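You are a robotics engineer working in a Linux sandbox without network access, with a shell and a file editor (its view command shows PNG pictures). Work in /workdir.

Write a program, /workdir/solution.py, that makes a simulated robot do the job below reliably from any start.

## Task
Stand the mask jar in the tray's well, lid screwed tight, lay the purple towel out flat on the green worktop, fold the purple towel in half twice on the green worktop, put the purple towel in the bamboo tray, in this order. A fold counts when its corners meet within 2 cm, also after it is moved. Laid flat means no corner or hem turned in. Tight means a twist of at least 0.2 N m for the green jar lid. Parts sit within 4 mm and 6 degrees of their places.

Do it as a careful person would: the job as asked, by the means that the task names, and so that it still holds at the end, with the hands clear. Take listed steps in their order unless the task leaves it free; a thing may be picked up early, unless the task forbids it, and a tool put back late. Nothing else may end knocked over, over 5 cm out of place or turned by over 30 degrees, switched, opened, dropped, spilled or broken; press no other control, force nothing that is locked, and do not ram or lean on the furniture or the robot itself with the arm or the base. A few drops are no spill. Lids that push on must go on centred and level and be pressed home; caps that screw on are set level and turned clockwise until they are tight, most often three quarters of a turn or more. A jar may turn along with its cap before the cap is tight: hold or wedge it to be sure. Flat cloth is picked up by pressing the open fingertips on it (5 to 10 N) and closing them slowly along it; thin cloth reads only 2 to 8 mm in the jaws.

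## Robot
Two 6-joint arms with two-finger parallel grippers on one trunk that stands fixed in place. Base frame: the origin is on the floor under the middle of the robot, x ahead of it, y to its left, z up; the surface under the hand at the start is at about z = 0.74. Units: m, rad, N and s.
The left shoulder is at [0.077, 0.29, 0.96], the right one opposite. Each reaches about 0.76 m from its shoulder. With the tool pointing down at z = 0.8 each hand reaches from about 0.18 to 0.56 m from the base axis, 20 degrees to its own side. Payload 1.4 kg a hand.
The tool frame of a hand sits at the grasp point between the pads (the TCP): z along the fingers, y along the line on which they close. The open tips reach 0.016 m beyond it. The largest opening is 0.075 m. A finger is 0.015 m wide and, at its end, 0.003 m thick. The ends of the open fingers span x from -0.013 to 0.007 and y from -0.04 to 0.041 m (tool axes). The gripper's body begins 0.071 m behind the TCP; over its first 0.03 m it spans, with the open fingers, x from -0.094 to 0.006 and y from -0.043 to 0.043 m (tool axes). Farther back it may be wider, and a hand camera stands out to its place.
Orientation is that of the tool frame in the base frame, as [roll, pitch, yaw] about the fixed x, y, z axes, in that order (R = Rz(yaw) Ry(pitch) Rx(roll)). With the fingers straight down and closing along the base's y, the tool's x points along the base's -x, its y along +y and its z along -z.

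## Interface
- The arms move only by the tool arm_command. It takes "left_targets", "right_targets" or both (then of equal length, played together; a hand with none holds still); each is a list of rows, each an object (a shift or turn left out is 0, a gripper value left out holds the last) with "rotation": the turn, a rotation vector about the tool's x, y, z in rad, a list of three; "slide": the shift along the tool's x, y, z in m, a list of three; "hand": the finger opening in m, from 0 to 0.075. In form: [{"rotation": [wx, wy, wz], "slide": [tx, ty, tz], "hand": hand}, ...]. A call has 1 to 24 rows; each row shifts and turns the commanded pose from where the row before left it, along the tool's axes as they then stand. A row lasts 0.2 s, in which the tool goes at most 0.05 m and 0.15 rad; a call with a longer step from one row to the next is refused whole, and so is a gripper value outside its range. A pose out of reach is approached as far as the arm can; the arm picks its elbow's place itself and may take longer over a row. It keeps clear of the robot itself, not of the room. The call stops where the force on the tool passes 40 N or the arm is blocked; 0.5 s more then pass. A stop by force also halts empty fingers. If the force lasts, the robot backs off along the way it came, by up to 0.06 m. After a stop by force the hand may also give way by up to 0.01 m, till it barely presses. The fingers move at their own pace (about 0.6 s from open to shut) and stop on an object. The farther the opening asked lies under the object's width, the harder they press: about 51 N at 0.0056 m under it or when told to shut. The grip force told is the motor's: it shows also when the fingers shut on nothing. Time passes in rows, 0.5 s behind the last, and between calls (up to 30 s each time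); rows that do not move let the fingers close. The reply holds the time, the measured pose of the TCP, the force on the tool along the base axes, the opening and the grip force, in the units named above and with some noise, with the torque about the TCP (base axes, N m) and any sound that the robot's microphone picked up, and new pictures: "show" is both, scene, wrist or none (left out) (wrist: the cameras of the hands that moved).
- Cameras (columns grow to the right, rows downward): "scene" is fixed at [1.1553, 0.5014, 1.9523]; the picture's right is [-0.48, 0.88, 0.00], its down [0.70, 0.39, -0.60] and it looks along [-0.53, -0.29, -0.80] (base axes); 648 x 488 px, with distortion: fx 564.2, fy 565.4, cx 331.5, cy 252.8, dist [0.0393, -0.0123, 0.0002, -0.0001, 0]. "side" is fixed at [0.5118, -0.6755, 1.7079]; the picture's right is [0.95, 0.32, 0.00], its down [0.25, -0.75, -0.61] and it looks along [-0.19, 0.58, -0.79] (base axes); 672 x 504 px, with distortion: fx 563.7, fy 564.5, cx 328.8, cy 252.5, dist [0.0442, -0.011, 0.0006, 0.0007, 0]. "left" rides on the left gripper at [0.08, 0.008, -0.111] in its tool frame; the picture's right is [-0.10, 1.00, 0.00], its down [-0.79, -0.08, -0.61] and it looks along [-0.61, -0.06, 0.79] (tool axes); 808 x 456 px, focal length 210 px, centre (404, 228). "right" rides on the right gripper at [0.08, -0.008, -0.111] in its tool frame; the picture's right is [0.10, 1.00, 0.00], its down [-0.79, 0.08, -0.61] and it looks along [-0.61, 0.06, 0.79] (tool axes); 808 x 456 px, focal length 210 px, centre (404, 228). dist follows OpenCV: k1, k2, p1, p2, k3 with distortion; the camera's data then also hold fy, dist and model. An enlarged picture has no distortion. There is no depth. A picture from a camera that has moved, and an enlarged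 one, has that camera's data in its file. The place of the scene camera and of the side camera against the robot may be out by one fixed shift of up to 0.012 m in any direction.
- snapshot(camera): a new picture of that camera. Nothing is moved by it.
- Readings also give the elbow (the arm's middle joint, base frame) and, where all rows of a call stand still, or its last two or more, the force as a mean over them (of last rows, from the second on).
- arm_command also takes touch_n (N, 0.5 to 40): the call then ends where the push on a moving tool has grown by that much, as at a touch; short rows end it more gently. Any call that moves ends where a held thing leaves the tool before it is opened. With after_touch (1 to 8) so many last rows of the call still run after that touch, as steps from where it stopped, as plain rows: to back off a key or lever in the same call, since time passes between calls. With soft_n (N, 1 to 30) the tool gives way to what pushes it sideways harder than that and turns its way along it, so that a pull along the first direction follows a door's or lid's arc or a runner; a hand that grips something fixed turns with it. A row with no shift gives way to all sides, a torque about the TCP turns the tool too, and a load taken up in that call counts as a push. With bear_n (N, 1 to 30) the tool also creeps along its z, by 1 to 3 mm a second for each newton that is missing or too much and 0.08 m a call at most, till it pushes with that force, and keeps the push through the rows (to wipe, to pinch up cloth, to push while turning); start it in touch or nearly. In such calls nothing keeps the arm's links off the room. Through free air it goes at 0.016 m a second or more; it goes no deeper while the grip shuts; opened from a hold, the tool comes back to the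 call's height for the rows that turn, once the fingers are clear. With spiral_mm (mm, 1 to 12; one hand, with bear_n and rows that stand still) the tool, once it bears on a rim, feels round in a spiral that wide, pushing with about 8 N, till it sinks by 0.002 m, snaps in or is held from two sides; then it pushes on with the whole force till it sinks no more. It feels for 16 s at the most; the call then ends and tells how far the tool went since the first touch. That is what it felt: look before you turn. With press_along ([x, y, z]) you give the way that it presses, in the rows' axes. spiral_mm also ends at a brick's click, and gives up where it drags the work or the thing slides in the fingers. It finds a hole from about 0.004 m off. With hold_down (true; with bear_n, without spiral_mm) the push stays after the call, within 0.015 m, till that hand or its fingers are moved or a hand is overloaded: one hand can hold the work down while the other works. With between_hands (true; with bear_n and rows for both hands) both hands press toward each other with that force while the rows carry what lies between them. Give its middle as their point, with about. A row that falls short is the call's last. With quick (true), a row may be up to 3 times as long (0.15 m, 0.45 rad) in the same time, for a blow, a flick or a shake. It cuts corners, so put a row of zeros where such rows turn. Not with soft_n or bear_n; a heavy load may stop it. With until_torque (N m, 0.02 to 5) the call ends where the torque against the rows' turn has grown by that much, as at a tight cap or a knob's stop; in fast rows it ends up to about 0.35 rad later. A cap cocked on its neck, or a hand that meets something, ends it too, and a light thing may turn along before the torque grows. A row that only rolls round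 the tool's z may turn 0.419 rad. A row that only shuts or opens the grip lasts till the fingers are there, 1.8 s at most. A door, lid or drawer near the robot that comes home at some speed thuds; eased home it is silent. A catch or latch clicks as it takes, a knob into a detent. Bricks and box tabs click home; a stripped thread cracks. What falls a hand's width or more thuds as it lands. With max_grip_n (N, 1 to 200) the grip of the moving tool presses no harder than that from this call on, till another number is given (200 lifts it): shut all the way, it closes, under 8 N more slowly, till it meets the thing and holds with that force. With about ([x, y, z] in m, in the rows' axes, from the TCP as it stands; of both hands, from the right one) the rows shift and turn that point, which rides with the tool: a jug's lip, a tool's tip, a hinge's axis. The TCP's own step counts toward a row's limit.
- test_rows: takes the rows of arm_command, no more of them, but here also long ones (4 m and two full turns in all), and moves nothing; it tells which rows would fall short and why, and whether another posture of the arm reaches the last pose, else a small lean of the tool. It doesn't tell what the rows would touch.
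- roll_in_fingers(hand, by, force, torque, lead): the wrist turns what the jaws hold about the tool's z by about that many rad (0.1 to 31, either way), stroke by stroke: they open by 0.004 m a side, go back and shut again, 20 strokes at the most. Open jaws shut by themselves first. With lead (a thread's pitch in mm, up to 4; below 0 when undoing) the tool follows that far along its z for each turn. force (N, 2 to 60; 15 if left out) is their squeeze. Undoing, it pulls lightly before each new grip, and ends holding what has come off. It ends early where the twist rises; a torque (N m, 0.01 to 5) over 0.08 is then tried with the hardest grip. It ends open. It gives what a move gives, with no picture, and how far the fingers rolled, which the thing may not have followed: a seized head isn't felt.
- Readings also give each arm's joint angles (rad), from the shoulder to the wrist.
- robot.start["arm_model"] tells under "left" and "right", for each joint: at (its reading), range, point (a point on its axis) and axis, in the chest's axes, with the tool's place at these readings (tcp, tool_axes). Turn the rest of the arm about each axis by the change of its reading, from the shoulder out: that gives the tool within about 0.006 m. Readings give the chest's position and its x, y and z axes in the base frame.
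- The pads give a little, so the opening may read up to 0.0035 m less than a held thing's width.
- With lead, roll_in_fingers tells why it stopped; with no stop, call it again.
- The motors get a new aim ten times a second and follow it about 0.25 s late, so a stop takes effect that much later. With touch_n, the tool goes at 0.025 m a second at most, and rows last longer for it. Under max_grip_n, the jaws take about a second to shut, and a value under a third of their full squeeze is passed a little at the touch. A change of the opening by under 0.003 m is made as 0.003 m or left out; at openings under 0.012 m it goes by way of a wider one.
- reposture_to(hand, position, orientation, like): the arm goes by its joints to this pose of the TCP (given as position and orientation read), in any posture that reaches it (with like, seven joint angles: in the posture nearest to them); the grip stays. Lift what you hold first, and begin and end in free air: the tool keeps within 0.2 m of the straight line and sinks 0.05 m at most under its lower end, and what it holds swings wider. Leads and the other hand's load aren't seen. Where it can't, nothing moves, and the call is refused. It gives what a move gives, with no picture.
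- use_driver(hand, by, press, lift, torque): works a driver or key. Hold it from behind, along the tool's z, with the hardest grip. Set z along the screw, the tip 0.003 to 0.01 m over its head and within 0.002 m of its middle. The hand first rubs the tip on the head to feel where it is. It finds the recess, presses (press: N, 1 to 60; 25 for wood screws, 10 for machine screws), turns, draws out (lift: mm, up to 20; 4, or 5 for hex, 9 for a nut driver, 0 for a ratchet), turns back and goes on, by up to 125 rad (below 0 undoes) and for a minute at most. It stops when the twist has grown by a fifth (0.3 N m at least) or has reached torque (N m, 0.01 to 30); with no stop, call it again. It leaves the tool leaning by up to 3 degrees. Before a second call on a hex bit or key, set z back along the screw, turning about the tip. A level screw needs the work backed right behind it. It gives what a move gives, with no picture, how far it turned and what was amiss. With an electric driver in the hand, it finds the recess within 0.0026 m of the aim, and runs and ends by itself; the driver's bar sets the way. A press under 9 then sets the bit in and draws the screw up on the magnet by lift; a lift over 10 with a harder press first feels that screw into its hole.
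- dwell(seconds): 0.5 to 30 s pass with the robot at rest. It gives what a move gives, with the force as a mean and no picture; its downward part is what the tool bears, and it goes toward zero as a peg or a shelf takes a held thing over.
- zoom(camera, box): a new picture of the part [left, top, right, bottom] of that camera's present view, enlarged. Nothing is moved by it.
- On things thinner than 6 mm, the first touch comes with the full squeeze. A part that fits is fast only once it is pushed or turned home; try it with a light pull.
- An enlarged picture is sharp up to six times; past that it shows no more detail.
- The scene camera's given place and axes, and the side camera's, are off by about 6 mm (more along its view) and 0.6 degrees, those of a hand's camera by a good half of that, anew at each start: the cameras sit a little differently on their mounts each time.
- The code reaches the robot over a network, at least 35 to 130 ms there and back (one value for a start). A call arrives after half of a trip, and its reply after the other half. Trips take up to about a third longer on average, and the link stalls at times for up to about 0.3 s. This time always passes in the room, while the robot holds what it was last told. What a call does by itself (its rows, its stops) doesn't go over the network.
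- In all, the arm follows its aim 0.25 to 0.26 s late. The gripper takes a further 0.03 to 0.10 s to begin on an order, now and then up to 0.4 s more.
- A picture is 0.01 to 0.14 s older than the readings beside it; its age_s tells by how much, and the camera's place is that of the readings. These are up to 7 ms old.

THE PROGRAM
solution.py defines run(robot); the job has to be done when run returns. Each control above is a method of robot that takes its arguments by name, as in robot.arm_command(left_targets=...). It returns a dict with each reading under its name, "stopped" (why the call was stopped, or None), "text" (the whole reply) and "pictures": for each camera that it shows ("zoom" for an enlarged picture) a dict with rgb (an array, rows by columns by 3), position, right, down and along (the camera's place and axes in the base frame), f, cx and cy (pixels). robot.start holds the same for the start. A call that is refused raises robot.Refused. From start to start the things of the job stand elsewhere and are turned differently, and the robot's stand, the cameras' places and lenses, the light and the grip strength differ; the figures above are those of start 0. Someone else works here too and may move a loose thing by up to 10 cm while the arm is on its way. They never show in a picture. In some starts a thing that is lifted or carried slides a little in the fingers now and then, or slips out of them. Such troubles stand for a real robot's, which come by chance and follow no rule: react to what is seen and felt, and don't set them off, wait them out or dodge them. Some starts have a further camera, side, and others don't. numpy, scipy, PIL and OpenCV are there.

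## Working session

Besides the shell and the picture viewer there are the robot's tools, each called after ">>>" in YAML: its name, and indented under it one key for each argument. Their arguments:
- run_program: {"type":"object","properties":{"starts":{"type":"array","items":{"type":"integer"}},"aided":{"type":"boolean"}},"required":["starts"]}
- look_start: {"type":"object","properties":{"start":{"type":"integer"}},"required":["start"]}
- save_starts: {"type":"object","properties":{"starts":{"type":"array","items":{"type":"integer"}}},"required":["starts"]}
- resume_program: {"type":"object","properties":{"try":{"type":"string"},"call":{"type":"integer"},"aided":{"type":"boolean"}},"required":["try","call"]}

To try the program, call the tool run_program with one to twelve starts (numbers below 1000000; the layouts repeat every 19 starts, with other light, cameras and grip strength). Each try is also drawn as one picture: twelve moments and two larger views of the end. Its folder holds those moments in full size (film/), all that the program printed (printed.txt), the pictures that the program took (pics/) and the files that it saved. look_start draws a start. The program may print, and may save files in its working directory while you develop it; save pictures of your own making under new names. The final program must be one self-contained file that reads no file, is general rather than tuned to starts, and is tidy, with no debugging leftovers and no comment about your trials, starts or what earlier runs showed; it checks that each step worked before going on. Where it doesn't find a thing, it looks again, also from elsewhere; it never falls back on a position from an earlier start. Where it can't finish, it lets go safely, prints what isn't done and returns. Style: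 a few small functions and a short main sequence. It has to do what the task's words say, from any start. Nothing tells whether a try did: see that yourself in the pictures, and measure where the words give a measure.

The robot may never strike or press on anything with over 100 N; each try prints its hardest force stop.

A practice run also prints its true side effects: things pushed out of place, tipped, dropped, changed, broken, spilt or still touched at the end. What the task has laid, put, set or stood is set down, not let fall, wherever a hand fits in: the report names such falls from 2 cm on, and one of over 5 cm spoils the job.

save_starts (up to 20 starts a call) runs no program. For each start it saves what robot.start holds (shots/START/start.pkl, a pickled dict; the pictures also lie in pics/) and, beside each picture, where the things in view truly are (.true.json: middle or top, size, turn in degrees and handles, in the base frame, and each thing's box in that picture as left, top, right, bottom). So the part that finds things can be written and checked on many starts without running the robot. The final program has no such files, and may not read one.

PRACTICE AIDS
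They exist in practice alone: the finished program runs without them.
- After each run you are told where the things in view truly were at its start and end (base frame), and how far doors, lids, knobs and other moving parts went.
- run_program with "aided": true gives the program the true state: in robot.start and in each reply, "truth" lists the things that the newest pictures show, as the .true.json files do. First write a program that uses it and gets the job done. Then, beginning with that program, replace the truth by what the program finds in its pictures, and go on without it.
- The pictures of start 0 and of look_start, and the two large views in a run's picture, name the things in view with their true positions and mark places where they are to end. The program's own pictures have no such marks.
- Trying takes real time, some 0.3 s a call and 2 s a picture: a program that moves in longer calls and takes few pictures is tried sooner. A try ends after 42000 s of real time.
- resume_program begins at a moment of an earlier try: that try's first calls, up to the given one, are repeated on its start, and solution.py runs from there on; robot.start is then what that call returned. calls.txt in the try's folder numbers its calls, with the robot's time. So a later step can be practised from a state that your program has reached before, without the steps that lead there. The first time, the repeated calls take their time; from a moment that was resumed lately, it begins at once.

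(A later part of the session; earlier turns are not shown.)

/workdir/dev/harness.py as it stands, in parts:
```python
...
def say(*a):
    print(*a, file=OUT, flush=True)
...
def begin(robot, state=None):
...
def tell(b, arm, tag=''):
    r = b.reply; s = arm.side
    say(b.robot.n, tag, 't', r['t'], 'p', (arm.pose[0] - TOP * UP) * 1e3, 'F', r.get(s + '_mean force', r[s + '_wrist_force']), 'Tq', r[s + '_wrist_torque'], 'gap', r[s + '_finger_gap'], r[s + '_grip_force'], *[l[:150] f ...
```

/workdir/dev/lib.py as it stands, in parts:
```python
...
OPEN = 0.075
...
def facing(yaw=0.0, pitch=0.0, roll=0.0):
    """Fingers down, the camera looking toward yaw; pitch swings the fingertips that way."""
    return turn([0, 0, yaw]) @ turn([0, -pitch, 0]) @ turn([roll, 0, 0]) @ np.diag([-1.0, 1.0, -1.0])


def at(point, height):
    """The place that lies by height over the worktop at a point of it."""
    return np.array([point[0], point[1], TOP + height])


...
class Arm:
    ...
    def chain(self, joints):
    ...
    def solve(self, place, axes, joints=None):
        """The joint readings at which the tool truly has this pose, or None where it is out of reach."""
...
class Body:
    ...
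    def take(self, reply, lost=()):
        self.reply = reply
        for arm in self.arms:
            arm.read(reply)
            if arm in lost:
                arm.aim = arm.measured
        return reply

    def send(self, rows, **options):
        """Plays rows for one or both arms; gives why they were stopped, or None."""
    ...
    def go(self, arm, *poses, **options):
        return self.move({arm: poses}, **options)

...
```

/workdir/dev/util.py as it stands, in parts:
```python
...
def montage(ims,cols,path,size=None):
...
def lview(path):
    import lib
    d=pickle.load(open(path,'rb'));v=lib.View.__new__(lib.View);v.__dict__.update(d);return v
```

```bash
cd /workdir; cat dev/parts/b_vision.py; cat dev/harness.py; cat dev/build.py; cat dev/util.py
```

```text
# ---------------------------------------------------------------- pictures

HAND_OUTLINE = np.array([[-0.34, -0.21], [0.36, -0.21], [0.93, 0.36], [0.7, 0.9], [0.5, 1.2], [-0.5, 1.2],
                         [-0.75, 0.8], [-0.96, 0.34]])       # where a hand's camera sees its own gripper


def chroma(rgb, blur=0.8):
    """Log ratios of green to red and to blue: they hardly change with shade."""
    logs = np.log(cv2.GaussianBlur(rgb.astype(np.float32), (0, 0), blur) + 8)
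    return logs[..., 1:2] - logs[..., 0::2]


def worktop_colour(pictures):
    """The commonest bright pale green, as chroma."""
    colours = np.concatenate([chroma(p["rgb"])[p["rgb"][..., 1] > 80][::5] for p in pictures])
    counts, reds, blues = np.histogram2d(*colours.T, bins=30, range=[[0.08, 0.38], [0.04, 0.28]])
    red, blue = np.unravel_index(ndimage.gaussian_filter(counts, 1).argmax(), counts.shape)
    return np.median(colours[norm(colours - [reds[red], blues[blue]]) < 0.06], axis=0)


class View:
    """A picture with its camera's true pose."""

    def __init__(self, picture, colour, arm=None):
        self.rgb, self.arm = picture["rgb"], arm
        self.focal = np.array([picture["f"], picture.get("fy", picture["f"])])
        self.centre = np.array([picture["cx"], picture["cy"]]) - 0.5
        self.dist = picture.get("dist")
        self.given = (np.array(picture["position"], float),
                      square_up(np.c_[picture["right"], picture["down"], picture["along"]]))
        self.joints = arm.joints if arm else None
        self.place, self.axes = self.posed(arm.errors) if arm else self.given
        self.colour = colour

    def posed(self, errors):
        return self.arm.corrected(self.joints, *self.given, errors, mount=True)

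    @property
    def tint(self):
        """Chroma against the worktop's."""
        return chroma(self.rgb) - self.colour

    def pixels(self, points):
        seen = (np.asarray(points, float) - self.place) @ self.axes
        flat = seen[..., :2] / np.maximum(seen[..., 2:], 1e-3)
        if self.dist is not None:
            square = np.minimum((flat ** 2).sum(-1, keepdims=True), 1.5)
            flat = flat * (1 + self.dist[0] * square + self.dist[1] * square ** 2)
        return self.centre + self.focal * flat

    def rays(self, pixels):
        flat = bent = (np.asarray(pixels, float) - self.centre) / self.focal
        for _ in range(0 if self.dist is None else 4):
            square = (flat ** 2).sum(-1, keepdims=True)
            flat = bent / (1 + self.dist[0] * square + self.dist[1] * square ** 2)
        return np.concatenate([flat, np.ones_like(flat[..., :1])], -1) @ self.axes.T

    def ground(self, pixels, height=0.0):
        rays = self.rays(pixels)
        return self.place[:2] + rays[..., :2] * (TOP + height - self.place[2]) / rays[..., 2:]

    def beside_hand(self):
        mask = np.ones(self.rgb.shape[:2], np.uint8)
        if self.arm:
            cv2.fillPoly(mask, [np.round(self.centre + self.focal * HAND_OUTLINE).astype(np.int32)], 0)
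        return mask

    def clear(self):
        """Where the picture shows something other than the black parts of the robot."""
        dark = cv2.GaussianBlur(self.rgb, (0, 0), 1).max(2) < 95
        dark &= norm(self.tint + self.colour) < 0.25
        dark = cv2.morphologyEx(dark.astype(np.uint8), cv2.MORPH_OPEN, np.ones((3, 3)))
        return cv2.dilate(dark, np.ones((5, 5))) == 0


def sample(image, pixels, outside=0.0):
    return ndimage.map_coordinates(image.astype(np.float32), [pixels[..., 1], pixels[..., 0]], order=1, cval=outside)


class Grid:
    """A map of the worktop's plane as an array: rows along x, columns along y."""

    def __init__(self, low=(0.05, -0.65), high=(1.0, 0.7), cell=0.002):
        self.low, self.cell = np.array(low), cell
        self.shape = tuple(np.ceil((np.array(high) - low) / cell).astype(int))
        self.points = self.place(np.moveaxis(np.indices(self.shape), 0, -1))

    def place(self, index):
        return self.low + self.cell * np.asarray(index)

    def index(self, place):
        return (np.asarray(place)[..., :2] - self.low) / self.cell

    def read(self, image, places):
        return sample(image, self.index(places)[..., ::-1])

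    def warp(self, view, image, height=0.0):
        pixels = view.pixels(np.dstack([self.points, np.full(self.shape, TOP + height)])).astype(np.float32)
        return cv2.remap(image.astype(np.float32), pixels, None, cv2.INTER_LINEAR)

    def share(self, views, test, height=0.0):
        """For each cell, the share of the views that see it in which it passes the test, and their number."""
        passed, seen = np.zeros(self.shape), np.zeros(self.shape)
        for view in views:
            clear = view.clear()
            passed += self.warp(view, test(view) & clear, height)
            seen += self.warp(view, clear, height)
        return passed / np.maximum(seen, 0.5), seen


def is_worktop(view):
    return norm(view.tint) < 0.09


def largest(mask):
    labels, count = ndimage.label(mask)
    return labels == 1 + np.argmax(np.bincount(labels.ravel())[1:]) if count else mask


def steepest(image, points, normals, reach, width=2.0):
    """Along each normal, where the image rises most: that pixel, the rise, and the values before and after it."""
    steps = np.arange(-reach - width, reach + width + 0.01, 0.5)
    values = sample(image, points[:, None] + normals[:, None] * steps[:, None], np.nan)
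    span = int(4 * width)
    rise = np.nan_to_num(values[:, span:] - values[:, :-span], nan=-1e3)
    best, rows = rise.argmax(1), np.arange(len(points))
    near = np.clip(best[:, None] + np.arange(-4, 5), 0, rise.shape[1] - 1)
    weight = np.maximum(rise[rows[:, None], near] - 0.6 * rise[rows, best, None], 1e-9)
    offset = -reach + 0.5 * (weight * near).sum(1) / weight.sum(1)
    inside = (best > 0) & (best < rise.shape[1] - 1) & (rise.min(1) > -1e3)
    return points + normals * offset[:, None], np.where(inside, rise[rows, best], 0.0)


def pixel_normals(view, points, along, across):
    """The pixels of points on a line, and unit normals to it in the picture on the side of across."""
    pixels = view.pixels(points)
    normals = unit(view.pixels(points + 1e-3 * along) - pixels)[:, ::-1] * [1, -1]
    side = np.sign(((view.pixels(points + 1e-3 * across) - pixels) * normals).sum(1))
    return pixels, normals * side[:, None]


# ---------------------------------------------------------------- calibration

SURVEY = [((0.28, 0.28, 0.98), (0.0, 0.0, 0.0)), ((0.38, 0.15, 0.96), (-0.4, 0.0, 0.0)),
          ((0.46, 0.24, 0.92), (-0.9, 0.0, 0.0)), ((0.47, 0.32, 0.97), (-0.1, 0.2, 0.0)),
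          ((0.38, 0.33, 0.95), (0.7, 0.0, 0.0)), ((0.36, 0.22, 0.93), (0.3, 0.35, 0.2)),
          ((0.30, 0.16, 0.93), (-0.1, 0.0, -0.25)), ((0.36, 0.25, 1.0), (-0.3, 0.0, 0.0))]
FINGERTIPS = np.array([[0.0042, -0.0395, 0.016], [0.0045, 0.0391, 0.016]])   # as the camera sees the open fingers' ends
ERROR_SIZES = np.r_[[0.007] * 3, [0.05] * 3, [0.015] * 3, [0.01] * 2, [0.005] * 3, [0.005] * 3]
PLAY = np.r_[[0.0015] * 3, [0.0004] * 3]


class Worktop:
    """The worktop's rectangle: its turn, and how far its near, far, right and left edges lie from the origin."""

    def __init__(self, numbers):
        self.numbers = np.array(numbers, float)
        self.near, self.far, self.right, self.left = numbers[1:]
        self.axes = turn([0, 0, numbers[0]])

    def edge(self, which, shares):
        """Points along one edge, its direction, and the way inward."""
        across, along = (0, 1) if which < 2 else (1, 0)
        low, high = self.numbers[1 + 2 * along:3 + 2 * along]
        points = (self.numbers[1 + which] * self.axes[:, across] + TOP * UP
                  + np.outer(low + shares * (high - low), self.axes[:, along]))
        return points, self.axes[:, along], self.axes[:, across] * (-1) ** which

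    def room(self, places):
        """How far places lie inside the edges."""
        local = np.asarray(places)[..., :2] @ self.axes[:2, :2]
        return np.minimum(local - [self.near, self.right], [self.far, self.left] - local).min(-1)


def rough_worktop(views):
    grid = Grid(cell=0.004)
    green = grid.share(views, is_worktop)[0] > 0.4
    green = largest(ndimage.binary_opening(green, iterations=2))
    if green.sum() * grid.cell ** 2 < 0.2:
        raise Failed("the green worktop was not found")
    places = grid.points[green]
    angle = (np.radians(cv2.minAreaRect(places.astype(np.float32))[2]) + np.pi / 4) % (np.pi / 2) - np.pi / 4
    local = places @ turn([0, 0, angle])[:2, :2]
    return Worktop(np.r_[angle, np.percentile(local, [0.1, 99.9], axis=0).T.ravel()])


def worktop_edges(views, worktop, reach):
    """Rows of view, edge and the ray in the camera's axes, for the points at which the views show an edge."""
    found = []
    for number, view in enumerate(views):
        green = cv2.GaussianBlur(view.rgb.astype(np.float32) @ np.float32([-0.6, 1, -0.4]), (0, 0), 0.7)
        clear, plain = view.clear() & (view.beside_hand() > 0), is_worktop(view)
        for which in range(4):
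            points, along, inward = worktop.edge(which, np.linspace(0.03, 0.97, 50))
            pixels, normals = pixel_normals(view, points, along, inward)
            pixels, rise = steepest(green, pixels, normals, reach)
            good = (rise > 10) & (sample(plain, pixels + 4 * normals) > 0.9) & (sample(clear, pixels - 3 * normals) > 0.9)
            rays = view.rays(pixels[good]) @ view.axes
            found.append(np.c_[np.tile([number, which], (len(rays), 1)), rays])
    return np.concatenate(found)


def shared_features(views):
    """Rows of two views and the rays, in their cameras' axes, to a feature that both show."""
    sift, matcher = cv2.SIFT_create(700, contrastThreshold=0.015, enable_precise_upscale=True), cv2.BFMatcher()
    marks, rays, found = [], [], []
    for view in views:
        mask = view.beside_hand() & view.clear()
        keys, mark = sift.detectAndCompute(cv2.cvtColor(view.rgb, cv2.COLOR_RGB2GRAY), mask)
        marks.append(mark)
        rays.append(view.rays(np.reshape([key.pt for key in keys], (-1, 2))) @ view.axes)
    for i in range(len(views)):
        for j in range(i):
            if min(len(rays[i]), len(rays[j])) > 10:
                pairs = sorted((a.distance / (b.distance + 1e-6), a.queryIdx, a.trainIdx)
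                               for a, b in matcher.knnMatch(marks[i], marks[j], k=2))
                found += [np.r_[i, j, rays[i][a], rays[j][b]] for ratio, a, b in pairs[:80] if ratio < 0.72]
    return np.array(found)


def seen_fingertips(views):
    """The rays, in the camera's axes, to the ends of the open fingers, which stay put while all else moves."""
    image = np.median([view.rgb[185:245, 320:490].max(2) for view in views], axis=0).astype(np.float32)
    image = cv2.resize(image, None, fx=4, fy=4, interpolation=cv2.INTER_CUBIC)
    dark = image < (np.percentile(image, 3) + np.median(image)) / 2
    tips = []
    for first in (0, 340):
        rows, columns = np.nonzero(largest(dark[:, first:first + 340]))
        end = rows < rows.min() + 8
        tips.append([320 + (first + columns[end].mean() - 1.5) / 4, 185 + (rows.min() - 2) / 4])
    return (np.array(tips) - views[0].centre) / views[0].focal


def calibrate(arms, views):
    """Fits the arms' errors, so that all views agree on their features and on a level, square worktop."""
    pairs = shared_features(views)
    first, second = pairs[:, :2].astype(int).T
    owner = [arms.index(view.arm) for view in views]
    tips = [seen_fingertips([view for view in views if view.arm is arm]) for arm in arms]
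    sizes = np.r_[ERROR_SIZES, ERROR_SIZES, np.ones(5), np.tile(PLAY, len(views))]
    focal, edges = views[0].focal[0], np.zeros((0, 5))

    def cameras(x):
        poses = [view.posed(x[17 * k:17 * k + 17]) for view, k in zip(views, owner)]
        return np.array([pose[0] for pose in poses]), np.array([pose[1] for pose in poses])

    def tip_misses(x):
        misses = []
        for k, arm in enumerate(arms):
            view, errors = views[owner.index(k)], x[17 * k:17 * k + 17]
            tool, camera = arm.corrected(view.joints, *arm.chain(view.joints)[:2], errors), view.posed(errors)
            seen = (tool[0] + FINGERTIPS @ tool[1].T - camera[0]) @ camera[1]
            misses.append((seen[:, :2] / seen[:, 2:] - tips[k]).ravel() * focal)
        return np.concatenate(misses)

    def misses(x, places, axes):
        play = x[39:].reshape(-1, 6)
        places, axes = places + play[:, 3:], Rotation.from_rotvec(play[:, :3]).as_matrix() @ axes
        a, b = np.einsum("nij,nj->ni", axes[first], pairs[:, 2:5]), np.einsum("nij,nj->ni", axes[second], pairs[:, 5:])
        base = places[first] - places[second]
        across_a, across_b = np.cross(base, a), np.cross(base, b)
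        features = (across_a * b).sum(1) / np.hypot(norm(across_a), norm(across_b) + 1e-9)
        number, which = edges[:, :2].astype(int).T
        lines = [Worktop(x[34:39]).edge(k, np.zeros(1)) for k in range(4)]
        point, along = np.array([line[0][0] for line in lines]), np.array([line[1] for line in lines])
        plane = np.einsum("nji,nj->ni", axes[number], np.cross(point[which] - places[number], along[which]))
        return focal * np.r_[features, (plane * edges[:, 2:]).sum(1) / norm(plane[:, :2])]

    def adjust(x, scales):
        for scale in scales:
            posed, nudges = cameras(x), 1e-6 * np.eye(len(x))
            now, tip = misses(x, *posed), tip_misses(x)
            slope = np.stack([misses(x + d, *(cameras(x + d) if k < 34 else posed)) - now
                              for k, d in enumerate(nudges)], 1) / 1e-6
            tip_slope = np.stack([tip_misses(x + d) - tip if k < 34 else 0 * tip for k, d in enumerate(nudges)], 1) / 1e-6
            weight = 0.5 * scale ** 2 / (scale ** 2 + now ** 2) ** 2
            tip_weight = 4 / (1 + (tip / 10) ** 2)
            prior = np.where(sizes < 1, sizes ** -2, 0)
            x = x - np.linalg.solve((slope.T * weight) @ slope + (tip_slope.T * tip_weight) @ tip_slope + np.diag(prior + 10),
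                                    slope.T @ (weight * now) + tip_slope.T @ (tip_weight * tip) + prior * x)
        for k, arm in enumerate(arms):
            arm.errors = x[17 * k:17 * k + 17]
        for view, play in zip(views, x[39:].reshape(-1, 6)):
            place, axes = view.posed(view.arm.errors)
            view.place, view.axes = place + play[3:], turn(play[:3]) @ axes
        return x, now

    x, _ = adjust(np.zeros(len(sizes)), (25, 15, 8, 4, 2, 1, 1))
    x[34:39] = rough_worktop(views).numbers
    for reach, scales in ((14, (6, 3, 2)), (5, (1.5, 1, 0.7, 0.7))):
        edges = worktop_edges(views, Worktop(x[34:39]), reach)
        x, left = adjust(x, scales)
    if (abs(left[:len(pairs)]) < 1).sum() < 200 or (abs(left[len(pairs):]) < 1).sum() < 150:
        raise Failed("the hands' cameras could not be calibrated")
    return Worktop(x[34:39])


def survey(body):
    """Looks round with both hands, calibrates them, and gives the views."""
    replies = []
    for (x, y, z), (yaw, pitch, roll) in SURVEY:
        body.move({arm: [(np.array([x, arm.sign * y, z]), facing(arm.sign * yaw, pitch, arm.sign * roll))]
                   for arm in body.arms}, rest=2, hand=OPEN, show="wrist")
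        replies.append(body.reply)
    views = []
    for arm in body.arms:
        arm.colour = worktop_colour([reply["pictures"][arm.side] for reply in replies])
        for reply in replies:
            arm.read(reply)
            views.append(View(reply["pictures"][arm.side], arm.colour, arm))
    body.worktop = calibrate(body.arms, views)
    return views


def look(body, arm, points=None):
    """A new view of a hand's camera; with points, enlarged to the part that holds them."""
    if points is None:
        return View(body.robot.snapshot(camera=arm.side)["pictures"][arm.side], arm.colour, arm)
    whole = look(body, arm)
    pixels, size = whole.pixels(points), np.array(whole.rgb.shape[1::-1])
    half = np.clip((np.ptp(pixels, axis=0) / size).max(), 1 / 6, 1) * size / 2
    middle = np.clip((pixels.min(0) + pixels.max(0)) / 2, half, size - half)
    box = [int(round(edge)) for edge in (*(middle - half), *(middle + half))]
    return View(body.robot.zoom(camera=arm.side, box=box)["pictures"]["zoom"], arm.colour, arm)


import pickle, os, time
np.set_printoptions(suppress=True, precision=1, linewidth=200)
OUT = open('dev.txt', 'w')
def say(*a):
    print(*a, file=OUT, flush=True)
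class Counting:
    def __init__(s, r): s.r = r; s.n = 0; s.truth = {}; s.note(r.start)
    def note(s, reply):
        for t in reply.get('truth') or []: s.truth[t['name']] = t
    def __getattr__(s, k):
        f = getattr(s.r, k)
        if k in ('start', 'Refused'): return f
        def g(**kw):
            s.n += 1; reply = f(**kw); s.note(reply); return reply
        return g
def save_state(b, **extra):
    st = dict(arms=[{k: v for k, v in a.__dict__.items() if k != 'reply'} for a in b.arms], top=b.worktop.numbers, n=b.robot.n, truth=b.robot.truth,
              extra={**getattr(b, 'extra', {}), **extra}, model=b.start0)
    b.extra = st['extra']
    pickle.dump(st, open(f'state_{b.robot.n}.pkl', 'wb')); say('STATE saved at call', b.robot.n)
def begin(robot, state=None):
    r = Counting(robot)
    if state is None:
        b = Body(r); b.start0 = {k: v for k, v in robot.start.items() if k != 'pictures'}; b.views = survey(b)
        T = r.truth; c = T.get('green worktop', {}).get('top'); w = b.worktop
        b.extra = {}
        if c:
            mid = np.array([w.far - .305 - .003, (w.left + w.right) / 2 + .001]); b.extra['gauge'] = (np.array(c[:2]), mid, w.numbers[0])
        save_state(b); return b
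    st = pickle.load(open(state, 'rb')); b = Body.__new__(Body); b.robot = r; r.n = st['n']; r.truth = {**st['truth'], **r.truth}
    b.left, b.right = b.arms = Arm.__new__(Arm), Arm.__new__(Arm)
    for a, d in zip(b.arms, st['arms']): a.__dict__.update(d)
    b.worktop = Worktop(st['top']); b.extra = st['extra']; b.start0 = st['model']; b.reply = robot.start
    if 'left_position' in robot.start: b.take(robot.start)
    return b
def mine(b, p):
    c, mid, yaw = b.extra['gauge']; p = np.array(p, float); out = p.copy()
    out[..., :2] = (p[..., :2] - c + mid) @ turn([0, 0, yaw])[:2, :2].T; return out
def true_of(b, name, key='centre'): return mine(b, b.robot.truth[name][key])
def keep(name, v):
    d = dict(rgb=v.rgb, focal=v.focal, centre=v.centre, dist=v.dist, place=v.place, axes=v.axes, colour=v.colour, arm=v.arm.side if v.arm else None)
    pickle.dump(d, open(name + '.view', 'wb'))
def tell(b, arm, tag=''):
    r = b.reply; s = arm.side
    say(b.robot.n, tag, 't', r['t'], 'p', (arm.pose[0] - TOP * UP) * 1e3, 'F', r.get(s + '_mean force', r[s + '_wrist_force']), 'Tq', r[s + '_wrist_torque'], 'gap', r[s + '_finger_gap'], r[s + '_grip_force'], *[l[:150] for l in r['text'].split('\n') if not l.startswith(('left', 'right', 'chest', 't:'))])
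import sys,glob
src=''.join(open(f).read() for f in sorted(glob.glob('/workdir/dev/parts/*.py')))
open('/workdir/dev/lib.py','w').write(src)
if len(sys.argv)>1:
    open('/workdir/solution.py','w').write(src+''.join(open('/workdir/dev/'+f).read() for f in sys.argv[1:] if f!='final'))
import json,pickle,numpy as np,cv2
def load(i): return pickle.load(open(f'/workdir/shots/{i}/start.pkl','rb'))
def truth(i):
    d={}
    for c in ['scene','side','left','right']:
        try: t=json.load(open(f'/workdir/shots/{i}/pics/000_{c}.true.json'))
        except FileNotFoundError: continue
        for k in t['things']: d.setdefault(k['name'],k)
    return d
def proj(p,X):
    X=np.atleast_2d(np.asarray(X,float))-np.asarray(p['position'])
    x=X@np.asarray(p['right']);y=X@np.asarray(p['down']);z=X@np.asarray(p['along'])
    x=x/z;y=y/z
    if 'dist' in p:
        k1,k2,p1,p2,k3=p['dist'];r=x*x+y*y;s=1+k1*r+k2*r*r+k3*r**3
        x,y=x*s+2*p1*x*y+p2*(r+2*x*x),y*s+p1*(r+2*y*y)+2*p2*x*y
    u=np.c_[p['cx']+p['f']*x,p['cy']+p.get('fy',p['f'])*y]
    u[z<0.01]=np.nan
    return u
def montage(ims,cols,path,size=None):
    if size: ims=[cv2.resize(i,size,interpolation=cv2.INTER_AREA) for i in ims]
    H=max(i.shape[0] for i in ims);W=max(i.shape[1] for i in ims)
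    rows=(len(ims)+cols-1)//cols
    m=np.zeros((H*rows,W*cols,3),np.uint8)
    for j,i in enumerate(ims):
        if i.ndim==2: i=np.dstack([i]*3)
        m[(j//cols)*H:(j//cols)*H+i.shape[0],(j%cols)*W:(j%cols)*W+i.shape[1]]=i
    cv2.imwrite(path,m[:,:,::-1])
def lview(path):
    import lib
    d=pickle.load(open(path,'rb'));v=lib.View.__new__(lib.View);v.__dict__.update(d);return v
```

```bash
cd /workdir; cat dev/exp4.py; echo ------; cat dev/exp5.py; cat shots/13/pics/000_scene.true.json | head -c 3000; ls runs/006_start13
```

```text
def box(c,r,h): return np.array([[c[0]+i*r,c[1]+j*r,TOP+k*h] for i in(-1,1) for j in(-1,1) for k in(0,1)])
def run(robot):
    b=begin(robot);L,R=b.arms
    jar=true_of(b,'mask jar');lid=true_of(b,'green jar lid');well=true_of(b,'bamboo tray')+[.133,0,0]
    say('jar',jar*1e3,'lid',lid*1e3)
    def tr():
        T=b.robot.truth;say('      lid',T['green jar lid']['centre'],T['green jar lid']['yaw'],T['green jar lid']['tilt'],'jar',T['mask jar']['centre'],T['mask jar']['yaw'],T['mask jar']['tilt'])
    b.move({L:[(at(jar,.13),facing())],R:[(at(well,.13),facing())]},rest=2)
    keep('jar1',look(b,L,box(jar,.035,.05)));keep('well1',look(b,R,box(well,.05,.03)))
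    b.move({L:[(at(jar-[.1,0,0],.06+.07),facing()),(at(jar-[.1,0,0],.04),facing())],R:[(at(well+[.03,0,0],.08),facing())]},rest=2)
    keep('jar2',look(b,L,box(jar,.035,.05)));keep('well2',look(b,R,box(well,.05,.03)))
    b.go(L,(at(jar-[.1,0,0],.1),facing()),(at(lid,.1),facing(.8)),(at(lid,.06),facing(.8)),rest=2)
    keep('lid1',look(b,L,box(lid,.035,.02)))
    b.go(L,(at(lid,.03),facing(.8)),rest=1);tell(b,L)
    b.go(L,(at(lid,.005),facing(.8)),step=.005,touch_n=4);tell(b,L,'touch')
    b.go(L,(at(lid,.0185),facing(.8)),rest=2);tell(b,L)
    b.grip([L],0.0);tell(b,L,'grip')
    b.go(L,(at(lid,.08),facing(.8)),rest=2,show='wrist');tell(b,L);tr()
    keep('lid2',look(b,L,box(lid,.045,.09)))
    b.go(L,(at(jar,.08),facing(1.3)),rest=2,show='wrist');tell(b,L);tr()
    keep('lid3',look(b,L,box(jar,.045,.09)))
    save_state(b)
------
def box(c,r,h): return np.array([[c[0]+i*r,c[1]+j*r,TOP+k*h] for i in(-1,1) for j in(-1,1) for k in(0,1)])
def run(robot):
    b=begin(robot,'/workdir/runs/005_start13/state_31.pkl');L,R=b.arms
    jar=true_of(b,'mask jar');lid=true_of(b,'green jar lid')
    def tr():
        T=b.robot.truth;say('      lid',T['green jar lid']['centre'],T['green jar lid']['yaw'],T['green jar lid']['tilt'],'jar',T['mask jar']['centre'],T['mask jar']['yaw'],T['mask jar']['tilt'])
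    off=(lid-L.pose[0])@L.pose[1];say('lid in hand',off*1e3)
    yaw=1.3
    def tcp(h,yaw): R=facing(yaw);return at(jar,h)-R@(off*[1,1,0]),R
    b.go(L,tcp(.072,yaw),rest=2,show='wrist');tell(b,L);tr()
    p=tcp(.072,yaw);b.go(L,(2*p[0]-L.pose[0],p[1]),rest=2,show='wrist');tell(b,L);tr()
    b.send({L:[{}]*12},bear_n=8,show='wrist');tell(b,L,'bear');tr()
    for k in range(7):
        b.send({L:[{'rotation':[0,0,.1]}]*4+[{}]*2},bear_n=15,about=(off*[1,1,0]).tolist(),show='wrist');tell(b,L,'turn');tr()
    keep('a',look(b,L,box(jar,.045,.06)))
    for rep in range(2):
        b.grip([L],OPEN);tell(b,L);z=L.pose[0][2]-TOP
        jar=true_of(b,'mask jar');off=np.zeros(3)
        b.go(L,tcp(z+.03,heading(-L.pose[1][:,0])),tcp(z+.03,0),tcp(z+.03,1.3),tcp(.056,1.3),rest=2,show='wrist');tell(b,L);tr()
        b.grip([L],0);tell(b,L)
        save_state(b)
        for k in range(7):
            b.send({L:[{'rotation':[0,0,.1]}]*4+[{}]*2},bear_n=25,show='wrist');tell(b,L,'turn');tr()
{"time_s": 0.0, "things": [{"name": "mask jar", "centre": [0.328, 0.376, 0.764], "size": [0.054, 0.054, 0.048], "yaw": -78.0, "tilt": 0, "foot_top_z": [0.74, 0.788], "box": [520, 303, 558, 343]}, {"name": "green jar lid", "centre": [0.495, 0.354, 0.747], "size": [0.056, 0.056, 0.014], "yaw": 57.0, "tilt": 0, "foot_top_z": [0.74, 0.754], "box": [507, 398, 545, 435]}, {"name": "purple towel", "centre": [0.368, 0.01, 0.766], "corners": [[0.45, 0.109, 0.743], [0.27, 0.067, 0.743], [0.337, -0.091, 0.747], [0.461, -0.083, 0.743]], "top_z": 0.827, "own_corners": [[0.296, -0.061, 0.743], [0.461, -0.083, 0.743], [0.45, 0.109, 0.743], [0.284, -0.035, 0.769]], "lies_open": 0.26, "box": [259, 264, 374, 370]}, {"name": "green worktop", "top": [0.435, -0.012, 0.74], "size": [0.915, 0.61], "yaw": -90.0}, {"name":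 "tray", "top": [0.301, -0.348, 0.745], "size": [0.18, 0.261], "yaw": -90.0}, {"name": "compact lid", "centre": [0.305, 0.57, 0.814], "handles": [[0.272, 0.57, 0.813]], "moves": "turns", "axis": [0.0, 1.0, 0.0], "pivot": [0.338, 0.57, 0.811], "now": -0.0, "shut_open": [0.0, 115.0], "box": [648, 294, 669, 326]}, {"name": "blush compact", "centre": [0.305, 0.57, 0.805], "size": [0.066, 0.063, 0.011], "yaw": -90.0, "tilt": 0, "foot_top_z": [0.8, 0.811], "box": [645, 296, 669, 331]}, {"name": "tester wipe", "centre": [0.404, 0.517, 0.804], "corners": [[0.373, 0.55, 0.803], [0.375, 0.49, 0.803], [0.435, 0.484, 0.803], [0.433, 0.544, 0.803]], "top_z": 0.806, "own_corners": [[0.373, 0.55, 0.803], [0.375, 0.49, 0.803], [0.435, 0.484, 0.803], [0.433, 0.544, 0.803]], "lies_open": 1.0, "box": [619, 342, 662, 382]}, {"name": "stray mascara", "centre": [0.395, 0.63, 0.86], "size": [0.017, 0.017, 0.12], "yaw": 0.0, "tilt": 0, "foot_top_z": [0.8, 0.92]}, {"name": "tester brush", "centre": [0.338, 0.687, 0.808], "size": [0.022, 0.022, 0.167], "yaw": 86.0, "tilt": 88, "foot_top_z": [0.791, 0.824]}, {"name": "bamboo tray", "centre": [0.337, -0.348, 0.753], "size": [0.19, 0.344, 0.026], "yaw": -90.0, "tilt": 0, "foot_top_z": [0.74, 0.766], "box": [40, 198, 208, 368]}, {"name": "tester brush", "centre": [0.338, 0.727, 0.808], "size": [0.022, 0.022, 0.167], "yaw": 86.0, "tilt": 88, "foot_top_z": [0.791, 0.824]}, {"name": "glass cloth", "centre": [0.538, 0.588, 0.803], "corners": [[0.606, 0.665, 0.803], [0.459, 0.66, 0.804], [0.467, 0.512, 0.803], [0.614, 0.517, 0.803]], "top_z": 0.805, "own_corners": [[0.459, 0.66, 0.804], [0.467, 0.512, 0.803], [0.614, 0.517, 0.803], [0.606, 0.665, 0.803]], "lies_open": 1.0, "box": [642, 398, 670, 475]}]}a.view
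calls.txt
dev.txt
film
film.png
pics
printed.txt
solution.py
state_47.pkl
state_58.pkl
```

View /workdir/start0/pics/000_scene.png

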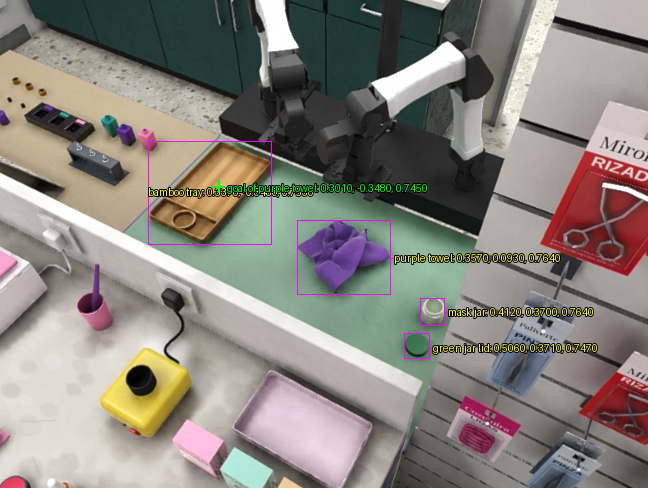

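```bash
cd /workdir/dev; ls ../runs/005_start13; cat ../runs/006_start13/dev.txt | cut -c1-260; python3 -c "
from util import *
ims=[lview(f'../runs/005_start13/{n}.view').rgb for n in ['well1','well2','jar1','jar2','lid1','lid3']]
montage(ims,2,'/workdir/pics/m.png')
"
```

```text
calls.txt
dev.txt
film
film.png
jar1.view
jar2.view
lid1.view
lid2.view
lid3.view
pics
printed.txt
solution.py
state_31.pkl
state_8.pkl
well1.view
well2.view
lid in hand [ 1.8  0.1 11.4]
32  t 42.5 p [325.7 375.1  73.6] F [-0.13, -0.6, 1.66] Tq [0.01, 0.03, -0.01] gap 0.0542 60.1  []
      lid [0.329, 0.375, 0.802] 85.0 0 jar [0.328, 0.376, 0.764] -78.0 0
33  t 43.7 p [323.5 376.9  71.1] F [0.03, -0.69, 0.85] Tq [-0.03, 0.05, 0.03] gap 0.0542 60.5  []
      lid [0.327, 0.376, 0.8] 85.0 0 jar [0.328, 0.376, 0.764] -78.0 0
34 bear t 46.7 p [324.1 377.4  59.6] F [-0.59, -0.38, 6.42] Tq [0.16, 0.03, 0.02] gap 0.0542 60.0  []
      lid [0.327, 0.377, 0.789] 85.0 0 jar [0.327, 0.377, 0.764] -78.0 0
35 turn t 48.5 p [324.1 376.5  59. ] F [-1.67, -0.5, 15.2] Tq [0.25, 0.26, 0.06] gap 0.0542 59.8  []
      lid [0.327, 0.377, 0.789] 63.0 0 jar [0.327, 0.377, 0.764] -78.0 0
36 turn t 50.3 p [324.6 375.9  58.6] F [-1.09, -0.6, 16.27] Tq [0.08, -0.01, 0.11] gap 0.0542 60.0  []
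      lid [0.327, 0.377, 0.788] 40.0 0 jar [0.327, 0.377, 0.764] -78.0 0
37 turn t 52.1 p [324.7 375.6  58.4] F [0.48, 0.07, 15.63] Tq [-0.01, 0.02, 0.05] gap 0.0542 60.1  []
      lid [0.327, 0.377, 0.788] 17.0 0 jar [0.327, 0.377, 0.764] -78.0 0
38 turn t 53.9 p [324.8 375.4  58.1] F [1.98, -0.2, 17.99] Tq [-0.2, 0.09, 0.05] gap 0.0542 59.8  []
      lid [0.327, 0.377, 0.788] -5.0 0 jar [0.327, 0.377, 0.764] -78.0 0
39 turn t 55.7 p [324.6 375.   57.8] F [0.38, -0.67, 17.22] Tq [-0.49, 0.27, 0.06] gap 0.0542 59.9  []
      lid [0.327, 0.376, 0.788] -29.0 0 jar [0.327, 0.377, 0.764] -78.0 0
40 turn t 57.5 p [324.2 375.8  57.4] F [1.99, -1.64, 17.67] Tq [-0.32, 0.5, 0.1] gap 0.0542 59.7  []
      lid [0.327, 0.377, 0.788] -52.0 0 jar [0.327, 0.377, 0.764] -78.0 0
41 turn t 59.2 p [324.  376.   56.6] F [0.71, -3.37, 18.52] Tq [-0.11, 0.4, 0.06] gap 0.0542 60.0  []
      lid [0.327, 0.377, 0.787] -75.0 0 jar [0.327, 0.377, 0.764] -78.0 0
44  t 60.8 p [322.8 375.6  57.6] F [-1.6, -0.08, 0.5] Tq [0.01, -0.01, -0.01] gap 0.075 0.2  []
46  t 67.4 p [316.7 374.4  39.8] F [-0.75, -0.48, 0.77] Tq [0.0, 0.03, -0.03] gap 0.075 0.0  []
      lid [0.326, 0.377, 0.787] -75.0 0 jar [0.326, 0.377, 0.764] -78.0 0
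47  t 68.9 p [317.5 374.4  39.9] F [1.66, 0.47, 0.35] Tq [0.0, 0.07, -0.02] gap 0.0533 60.2  []
STATE saved at call 47
48 turn t 70.7 p [311.3 371.8  38.3] F [-3.19, -1.08, 22.13] Tq [0.52, 0.23, 0.12] gap 0.0533 59.7  []
      lid [0.317, 0.376, 0.787] -97.0 0 jar [0.317, 0.376, 0.764] -99.0 0
49 turn t 72.5 p [306.9 373.   38.4] F [-1.76, -0.43, 25.48] Tq [0.39, 0.05, 0.12] gap 0.0533 59.6  []
      lid [0.314, 0.376, 0.787] -120.0 0 jar [0.314, 0.376, 0.764] -121.0 0
50 turn t 74.2 p [305.5 375.9  38. ] F [-2.37, 0.09, 25.94] Tq [0.15, -0.19, 0.14] gap 0.0533 59.9  []
      lid [0.313, 0.378, 0.787] -143.0 0 jar [0.313, 0.378, 0.764] -144.0 0
51 turn t 76.0 p [307.9 379.6  37.9] F [-0.46, -0.71, 27.15] Tq [0.0, -0.19, 0.12] gap 0.0533 59.6  []
      lid [0.315, 0.38, 0.787] -165.0 0 jar [0.315, 0.38, 0.764] -166.0 0
52 turn t 77.8 p [310.1 382.6  37.8] F [0.37, -2.33, 27.5] Tq [0.01, -0.08, 0.17] gap 0.0533 59.7  []
      lid [0.316, 0.381, 0.787] 171.0 0 jar [0.316, 0.381, 0.764] 171.0 0
53 turn t 79.6 p [314.6 385.9  37.5] F [-0.31, -2.21, 27.19] Tq [-0.26, 0.3, 0.16] gap 0.0533 59.0  []
      lid [0.32, 0.383, 0.787] 148.0 0 jar [0.32, 0.383, 0.764] 148.0 0
54 turn t 81.4 p [319.9 386.9  37.2] F [-0.93, -3.94, 28.03] Tq [-0.14, 0.26, 0.14] gap 0.0533 59.5  []
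      lid [0.324, 0.383, 0.787] 125.0 0 jar [0.324, 0.383, 0.764] 125.0 0
55  t 82.3 p [316.6 380.4  18.3] F [-1.42, -3.14, 20.52] Tq [-0.03, -0.06, 0.0] gap 0.075 0.1 stopped in row 1 (left hand): the force on the tool passed its limit at 49 N (the readings are from after the stop); the commanded pose is now the measured one ['stop
57  t 88.7 p [318.8 380.7  53.7] F [0.93, 0.07, -0.95] Tq [-0.01, -0.03, -0.01] gap 0.075 0.2  ['stops so far: 1, the hardest at 49 N']
      lid [0.324, 0.383, 0.787] 125.0 0 jar [0.324, 0.383, 0.764] 125.0 0
58  t 90.4 p [319.1 380.8  54.2] F [0.45, -0.2, 0.33] Tq [0.09, -0.01, 0.06] gap 0.0539 59.4  ['stops so far: 1, the hardest at 49 N']
STATE saved at call 58
59 turn t 92.2 p [317.7 381.7  52.1] F [-2.77, -0.46, 21.25] Tq [0.35, 0.28, 0.06] gap 0.0539 58.3  ['stops so far: 1, the hardest at 49 N']
      lid [0.322, 0.385, 0.787] 103.0 0 jar [0.322, 0.385, 0.764] 120.0 0
60 turn t 94.0 p [317.3 382.4  51.4] F [-3.59, 0.65, 24.94] Tq [0.02, -0.36, 0.12] gap 0.0539 59.6  ['stops so far: 1, the hardest at 49 N']
      lid [0.322, 0.385, 0.787] 80.0 0 jar [0.322, 0.385, 0.764] 119.0 0
61 turn t 95.8 p [317.  383.1  51.1] F [0.25, 0.76, 26.36] Tq [-0.2, -0.02, 0.06] gap 0.0539 59.7  ['stops so far: 1, the hardest at 49 N']
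      lid [0.322, 0.385, 0.787] 58.0 0 jar [0.322, 0.385, 0.764] 119.0 0
62 turn t 97.6 p [316.8 384.6  50.6] F [0.46, -1.13, 26.76] Tq [-0.21, 0.04, 0.06] gap 0.0539 58.4  ['stops so far: 1, the hardest at 49 N']
      lid [0.322, 0.385, 0.786] 35.0 0 jar [0.322, 0.385, 0.764] 119.0 0
63 turn t 99.4 p [317.6 386.1  50.1] F [0.22, -1.79, 27.74] Tq [-0.36, 0.07, 0.04] gap 0.0539 60.0  ['stops so far: 1, the hardest at 49 N']
      lid [0.323, 0.385, 0.786] 12.0 0 jar [0.323, 0.385, 0.764] 119.0 0
64 turn t 101.2 p [318.5 387.6  49.4] F [-1.15, -3.21, 26.83] Tq [-0.21, 0.08, 0.08] gap 0.0539 60.1  ['stops so far: 1, the hardest at 49 N']
      lid [0.323, 0.386, 0.786] -11.0 0 jar [0.323, 0.386, 0.764] 117.0 0
65 turn t 103.0 p [321.5 391.3  49.2] F [-2.85, -3.95, 27.29] Tq [-0.27, 0.07, 0.07] gap 0.0539 59.4  ['stops so far: 1, the hardest at 49 N']
      lid [0.325, 0.389, 0.786] -34.0 0 jar [0.325, 0.389, 0.764] 112.0 0
```

View /workdir/pics/m.png

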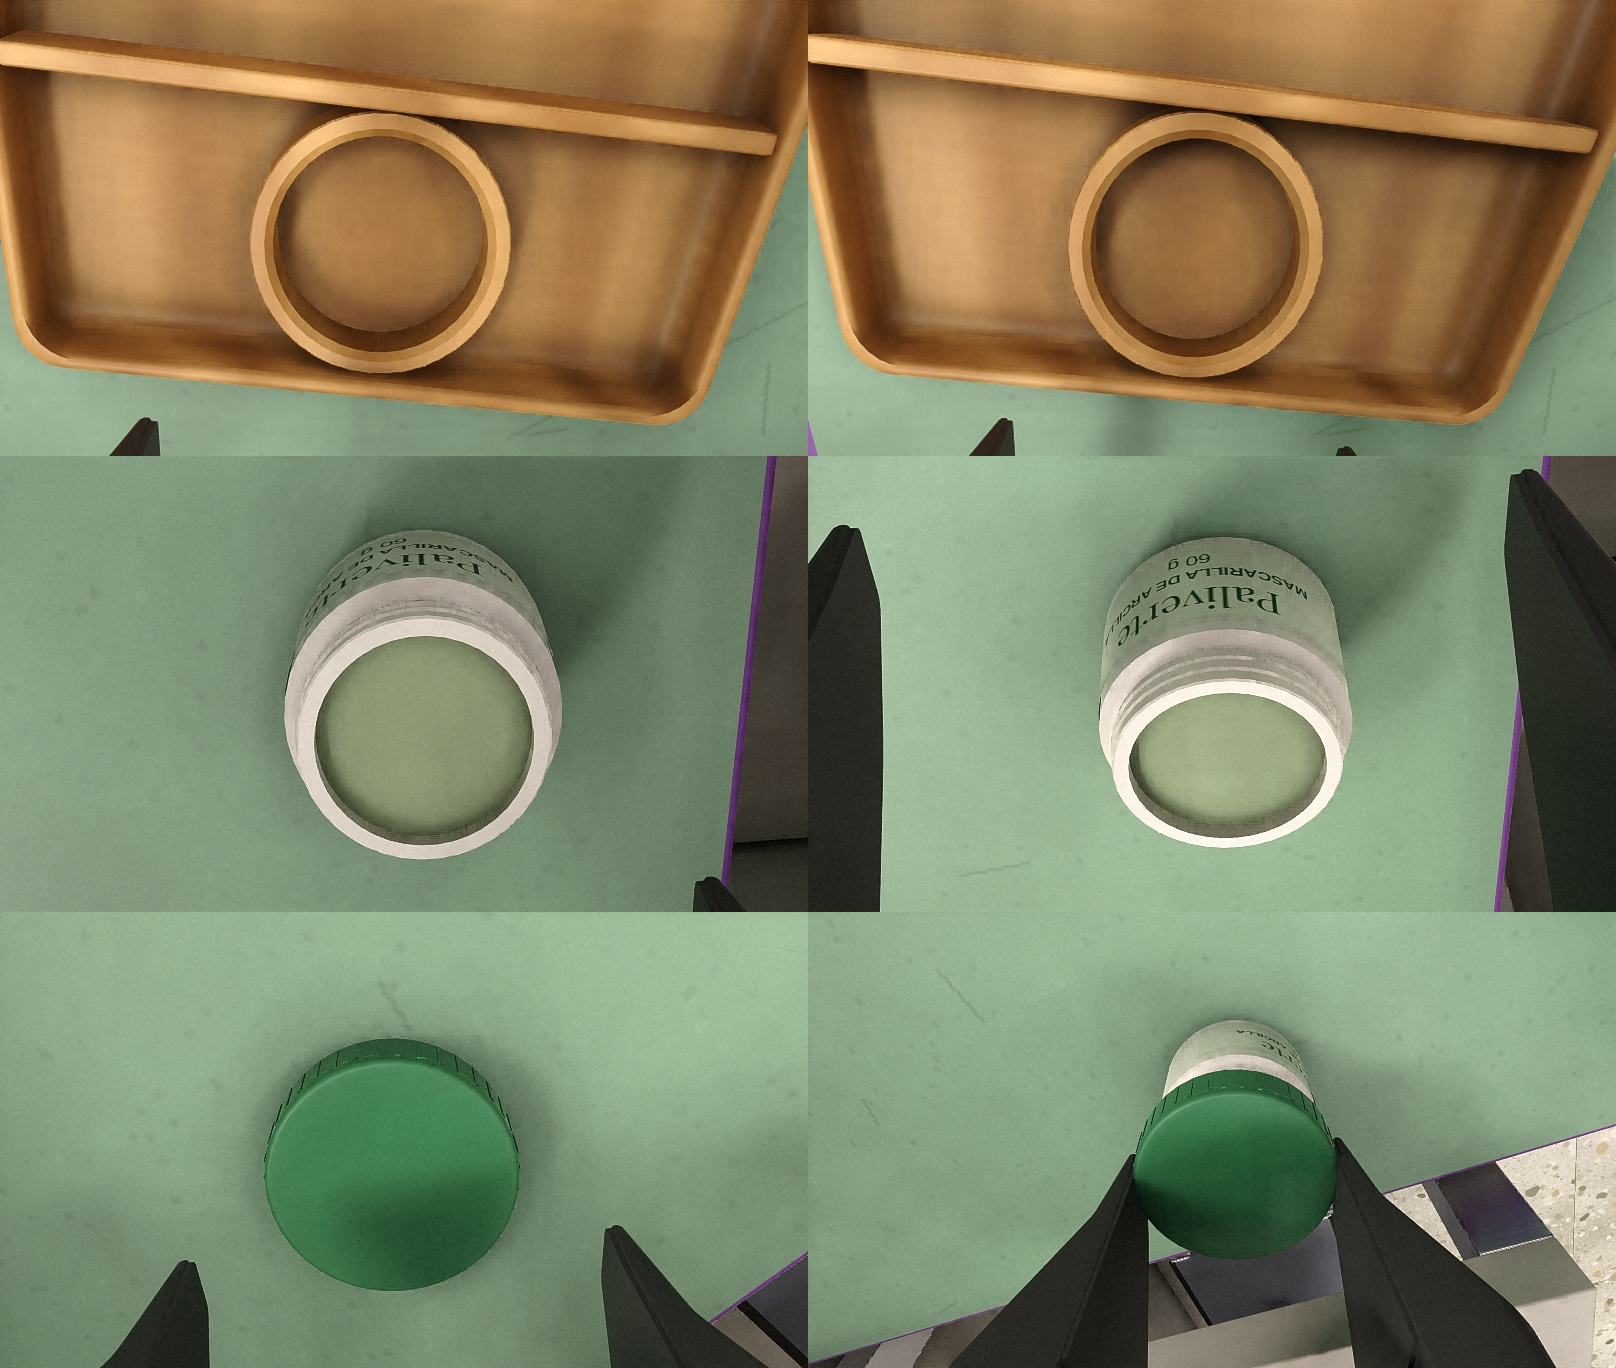

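```bash
cd /workdir/dev; cat > exp6.py <<'EOF'
def run(robot):
    b=begin(robot,'/workdir/runs/005_start13/state_8.pkl');L,R=b.arms
    P=np.array([.40,.25]);F=facing()
    b.go(L,(at(P,.12),F),(at(P,.03),F),rest=2);tell(b,L,'above')
    say(b.robot.test_rows(left_targets=[{'slide':[0,0,-.01]}])['text'])
    for d in (.02,.016,.012,.008,.004,0,.004,.008,.012,.016,.02,.03):
        b.go(L,(at(P,d),F),rest=2,step=.005);tell(b,L,f'cmd {d}')
    b.send({L:[{}]*15},bear_n=12);tell(b,L,'bear');say(b.reply['text'])
    say(b.robot.test_rows(left_targets=[{'slide':[0,0,-.01]}])['text'])
    b.take(b.robot.dwell(seconds=1));tell(b,L,'dwell')
    b.send({L:[{}]*3});tell(b,L,'still')
    b.go(L,(at(P,.05),F),rest=2);tell(b,L,'cmd 50')
    j=L.solve(at(P,.05),F);pl,ax=L.chain(j)[:2]
    b.take(b.robot.reposture_to(hand='left',position=pl.tolist(),orientation=Rotation.from_matrix(ax).as_euler('xyz').tolist()));tell(b,L,'repost');L.aim=(pl,ax)
    b.go(L,(at(P,.03),F),rest=2);tell(b,L,'cmd 30')
    b.go(L,(at(P,.01),F),rest=2,step=.005);tell(b,L,'cmd 10')
    for g in (.06,.04,.02,0):
        b.send({L:[{'hand':g},{},{}]});tell(b,L,f'g {g}')
    b.go(L,(at(P,.03),F),rest=2,show='wrist');tell(b,L,'cmd 30')
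    for d in (.024,.02,.016,.012,.008):
        b.go(L,(at(P,d),F),rest=2,step=.005);tell(b,L,f'cmd {d}')
    b.go(L,(at(P,.05),F),rest=2,hand=OPEN);tell(b,L,'cmd 50')
EOF
python3 build.py harness.py exp6.py
```

```text
(no output)
```

>>> resume_program:
  try: "runs/005_start13"
  call: 8
  aided: true

```text
start 13: the program ran to its end; ended at 60 s after 33 calls; force stops 0; side effects: none; picture: runs/007_start13/film.png
truly, at the start (base frame, m): mask jar middle [0.328, 0.376, 0.764], turned -78.0 degrees; green jar lid middle [0.495, 0.354, 0.747], turned 57.0 degrees; purple towel middle [0.368, 0.01, 0.766], its own corners [[0.296, -0.061, 0.743], [0.461, -0.083, 0.743], [0.45, 0.109, 0.743], [0.284, -0.035, 0.769]], 26% lying open; green worktop top [0.435, -0.012, 0.74], turned -90.0 degrees; tray top [0.301, -0.348, 0.745], turned -90.0 degrees; compact lid middle [0.305, 0.57, 0.814], turned to -0.0 degrees (shut 0.0, open 115.0); blush compact middle [0.305, 0.57, 0.805], turned -90.0 degrees; tester wipe middle [0.404, 0.517, 0.804], its own corners [[0.373, 0.55, 0.803], [0.375, 0.49, 0.803], [0.435, 0.484, 0.803], [0.433, 0.544, 0.803]], 100% lying open; stray mascara middle [0.395, 0.63, 0.86], turned 0.0 degrees; tester brush middle [0.338, 0.687, 0.808], turned 86.0 degrees; bamboo tray middle [0.337, -0.348, 0.753], turned -90.0 degrees; tester brush middle [0.338, 0.727, 0.808], turned 86.0 degrees; glass cloth middle [0.538, 0.588, 0.803], its own corners [[0.459, 0.66, 0.804], [0.467, 0.512, 0.803], [0.614, 0.517, 0.803], [0.606, 0.665, 0.803]], 100% lying open
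truly, at the end (base frame, m): mask jar middle [0.328, 0.376, 0.764], turned -78.0 degrees; green jar lid middle [0.495, 0.354, 0.747], turned 57.0 degrees; purple towel middle [0.368, 0.01, 0.766], its own corners [[0.296, -0.061, 0.743], [0.461, -0.083, 0.743], [0.45, 0.109, 0.743], [0.284, -0.035, 0.769]], 26% lying open; green worktop top [0.435, -0.012, 0.74], turned -90.0 degrees; tray top [0.301, -0.348, 0.745], turned -90.0 degrees; tester wipe middle [0.404, 0.517, 0.804], its own corners [[0.373, 0.55, 0.803], [0.375, 0.49, 0.803], [0.435, 0.484, 0.803], [0.433, 0.544, 0.803]], 100% lying open; bamboo tray middle [0.337, -0.348, 0.753], turned -90.0 degrees; blush compact middle [0.305, 0.57, 0.805], turned -90.0 degrees; compact lid middle [0.305, 0.57, 0.814], turned to -0.0 degrees (shut 0.0, open 115.0); glass cloth middle [0.538, 0.588, 0.803], its own corners [[0.459, 0.66, 0.804], [0.467, 0.512, 0.803], [0.614, 0.517, 0.803], [0.606, 0.665, 0.803]], 100% lying open; stray mascara middle [0.395, 0.63, 0.86], turned 0.0 degrees; tester brush middle [0.338, 0.687, 0.808], turned 86.0 degrees
truly, parts that move: compact lid turns from 0 (shut) to 115 (open) degrees: -0 at the start, -0 to -0 on the way, -0 at the end
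```

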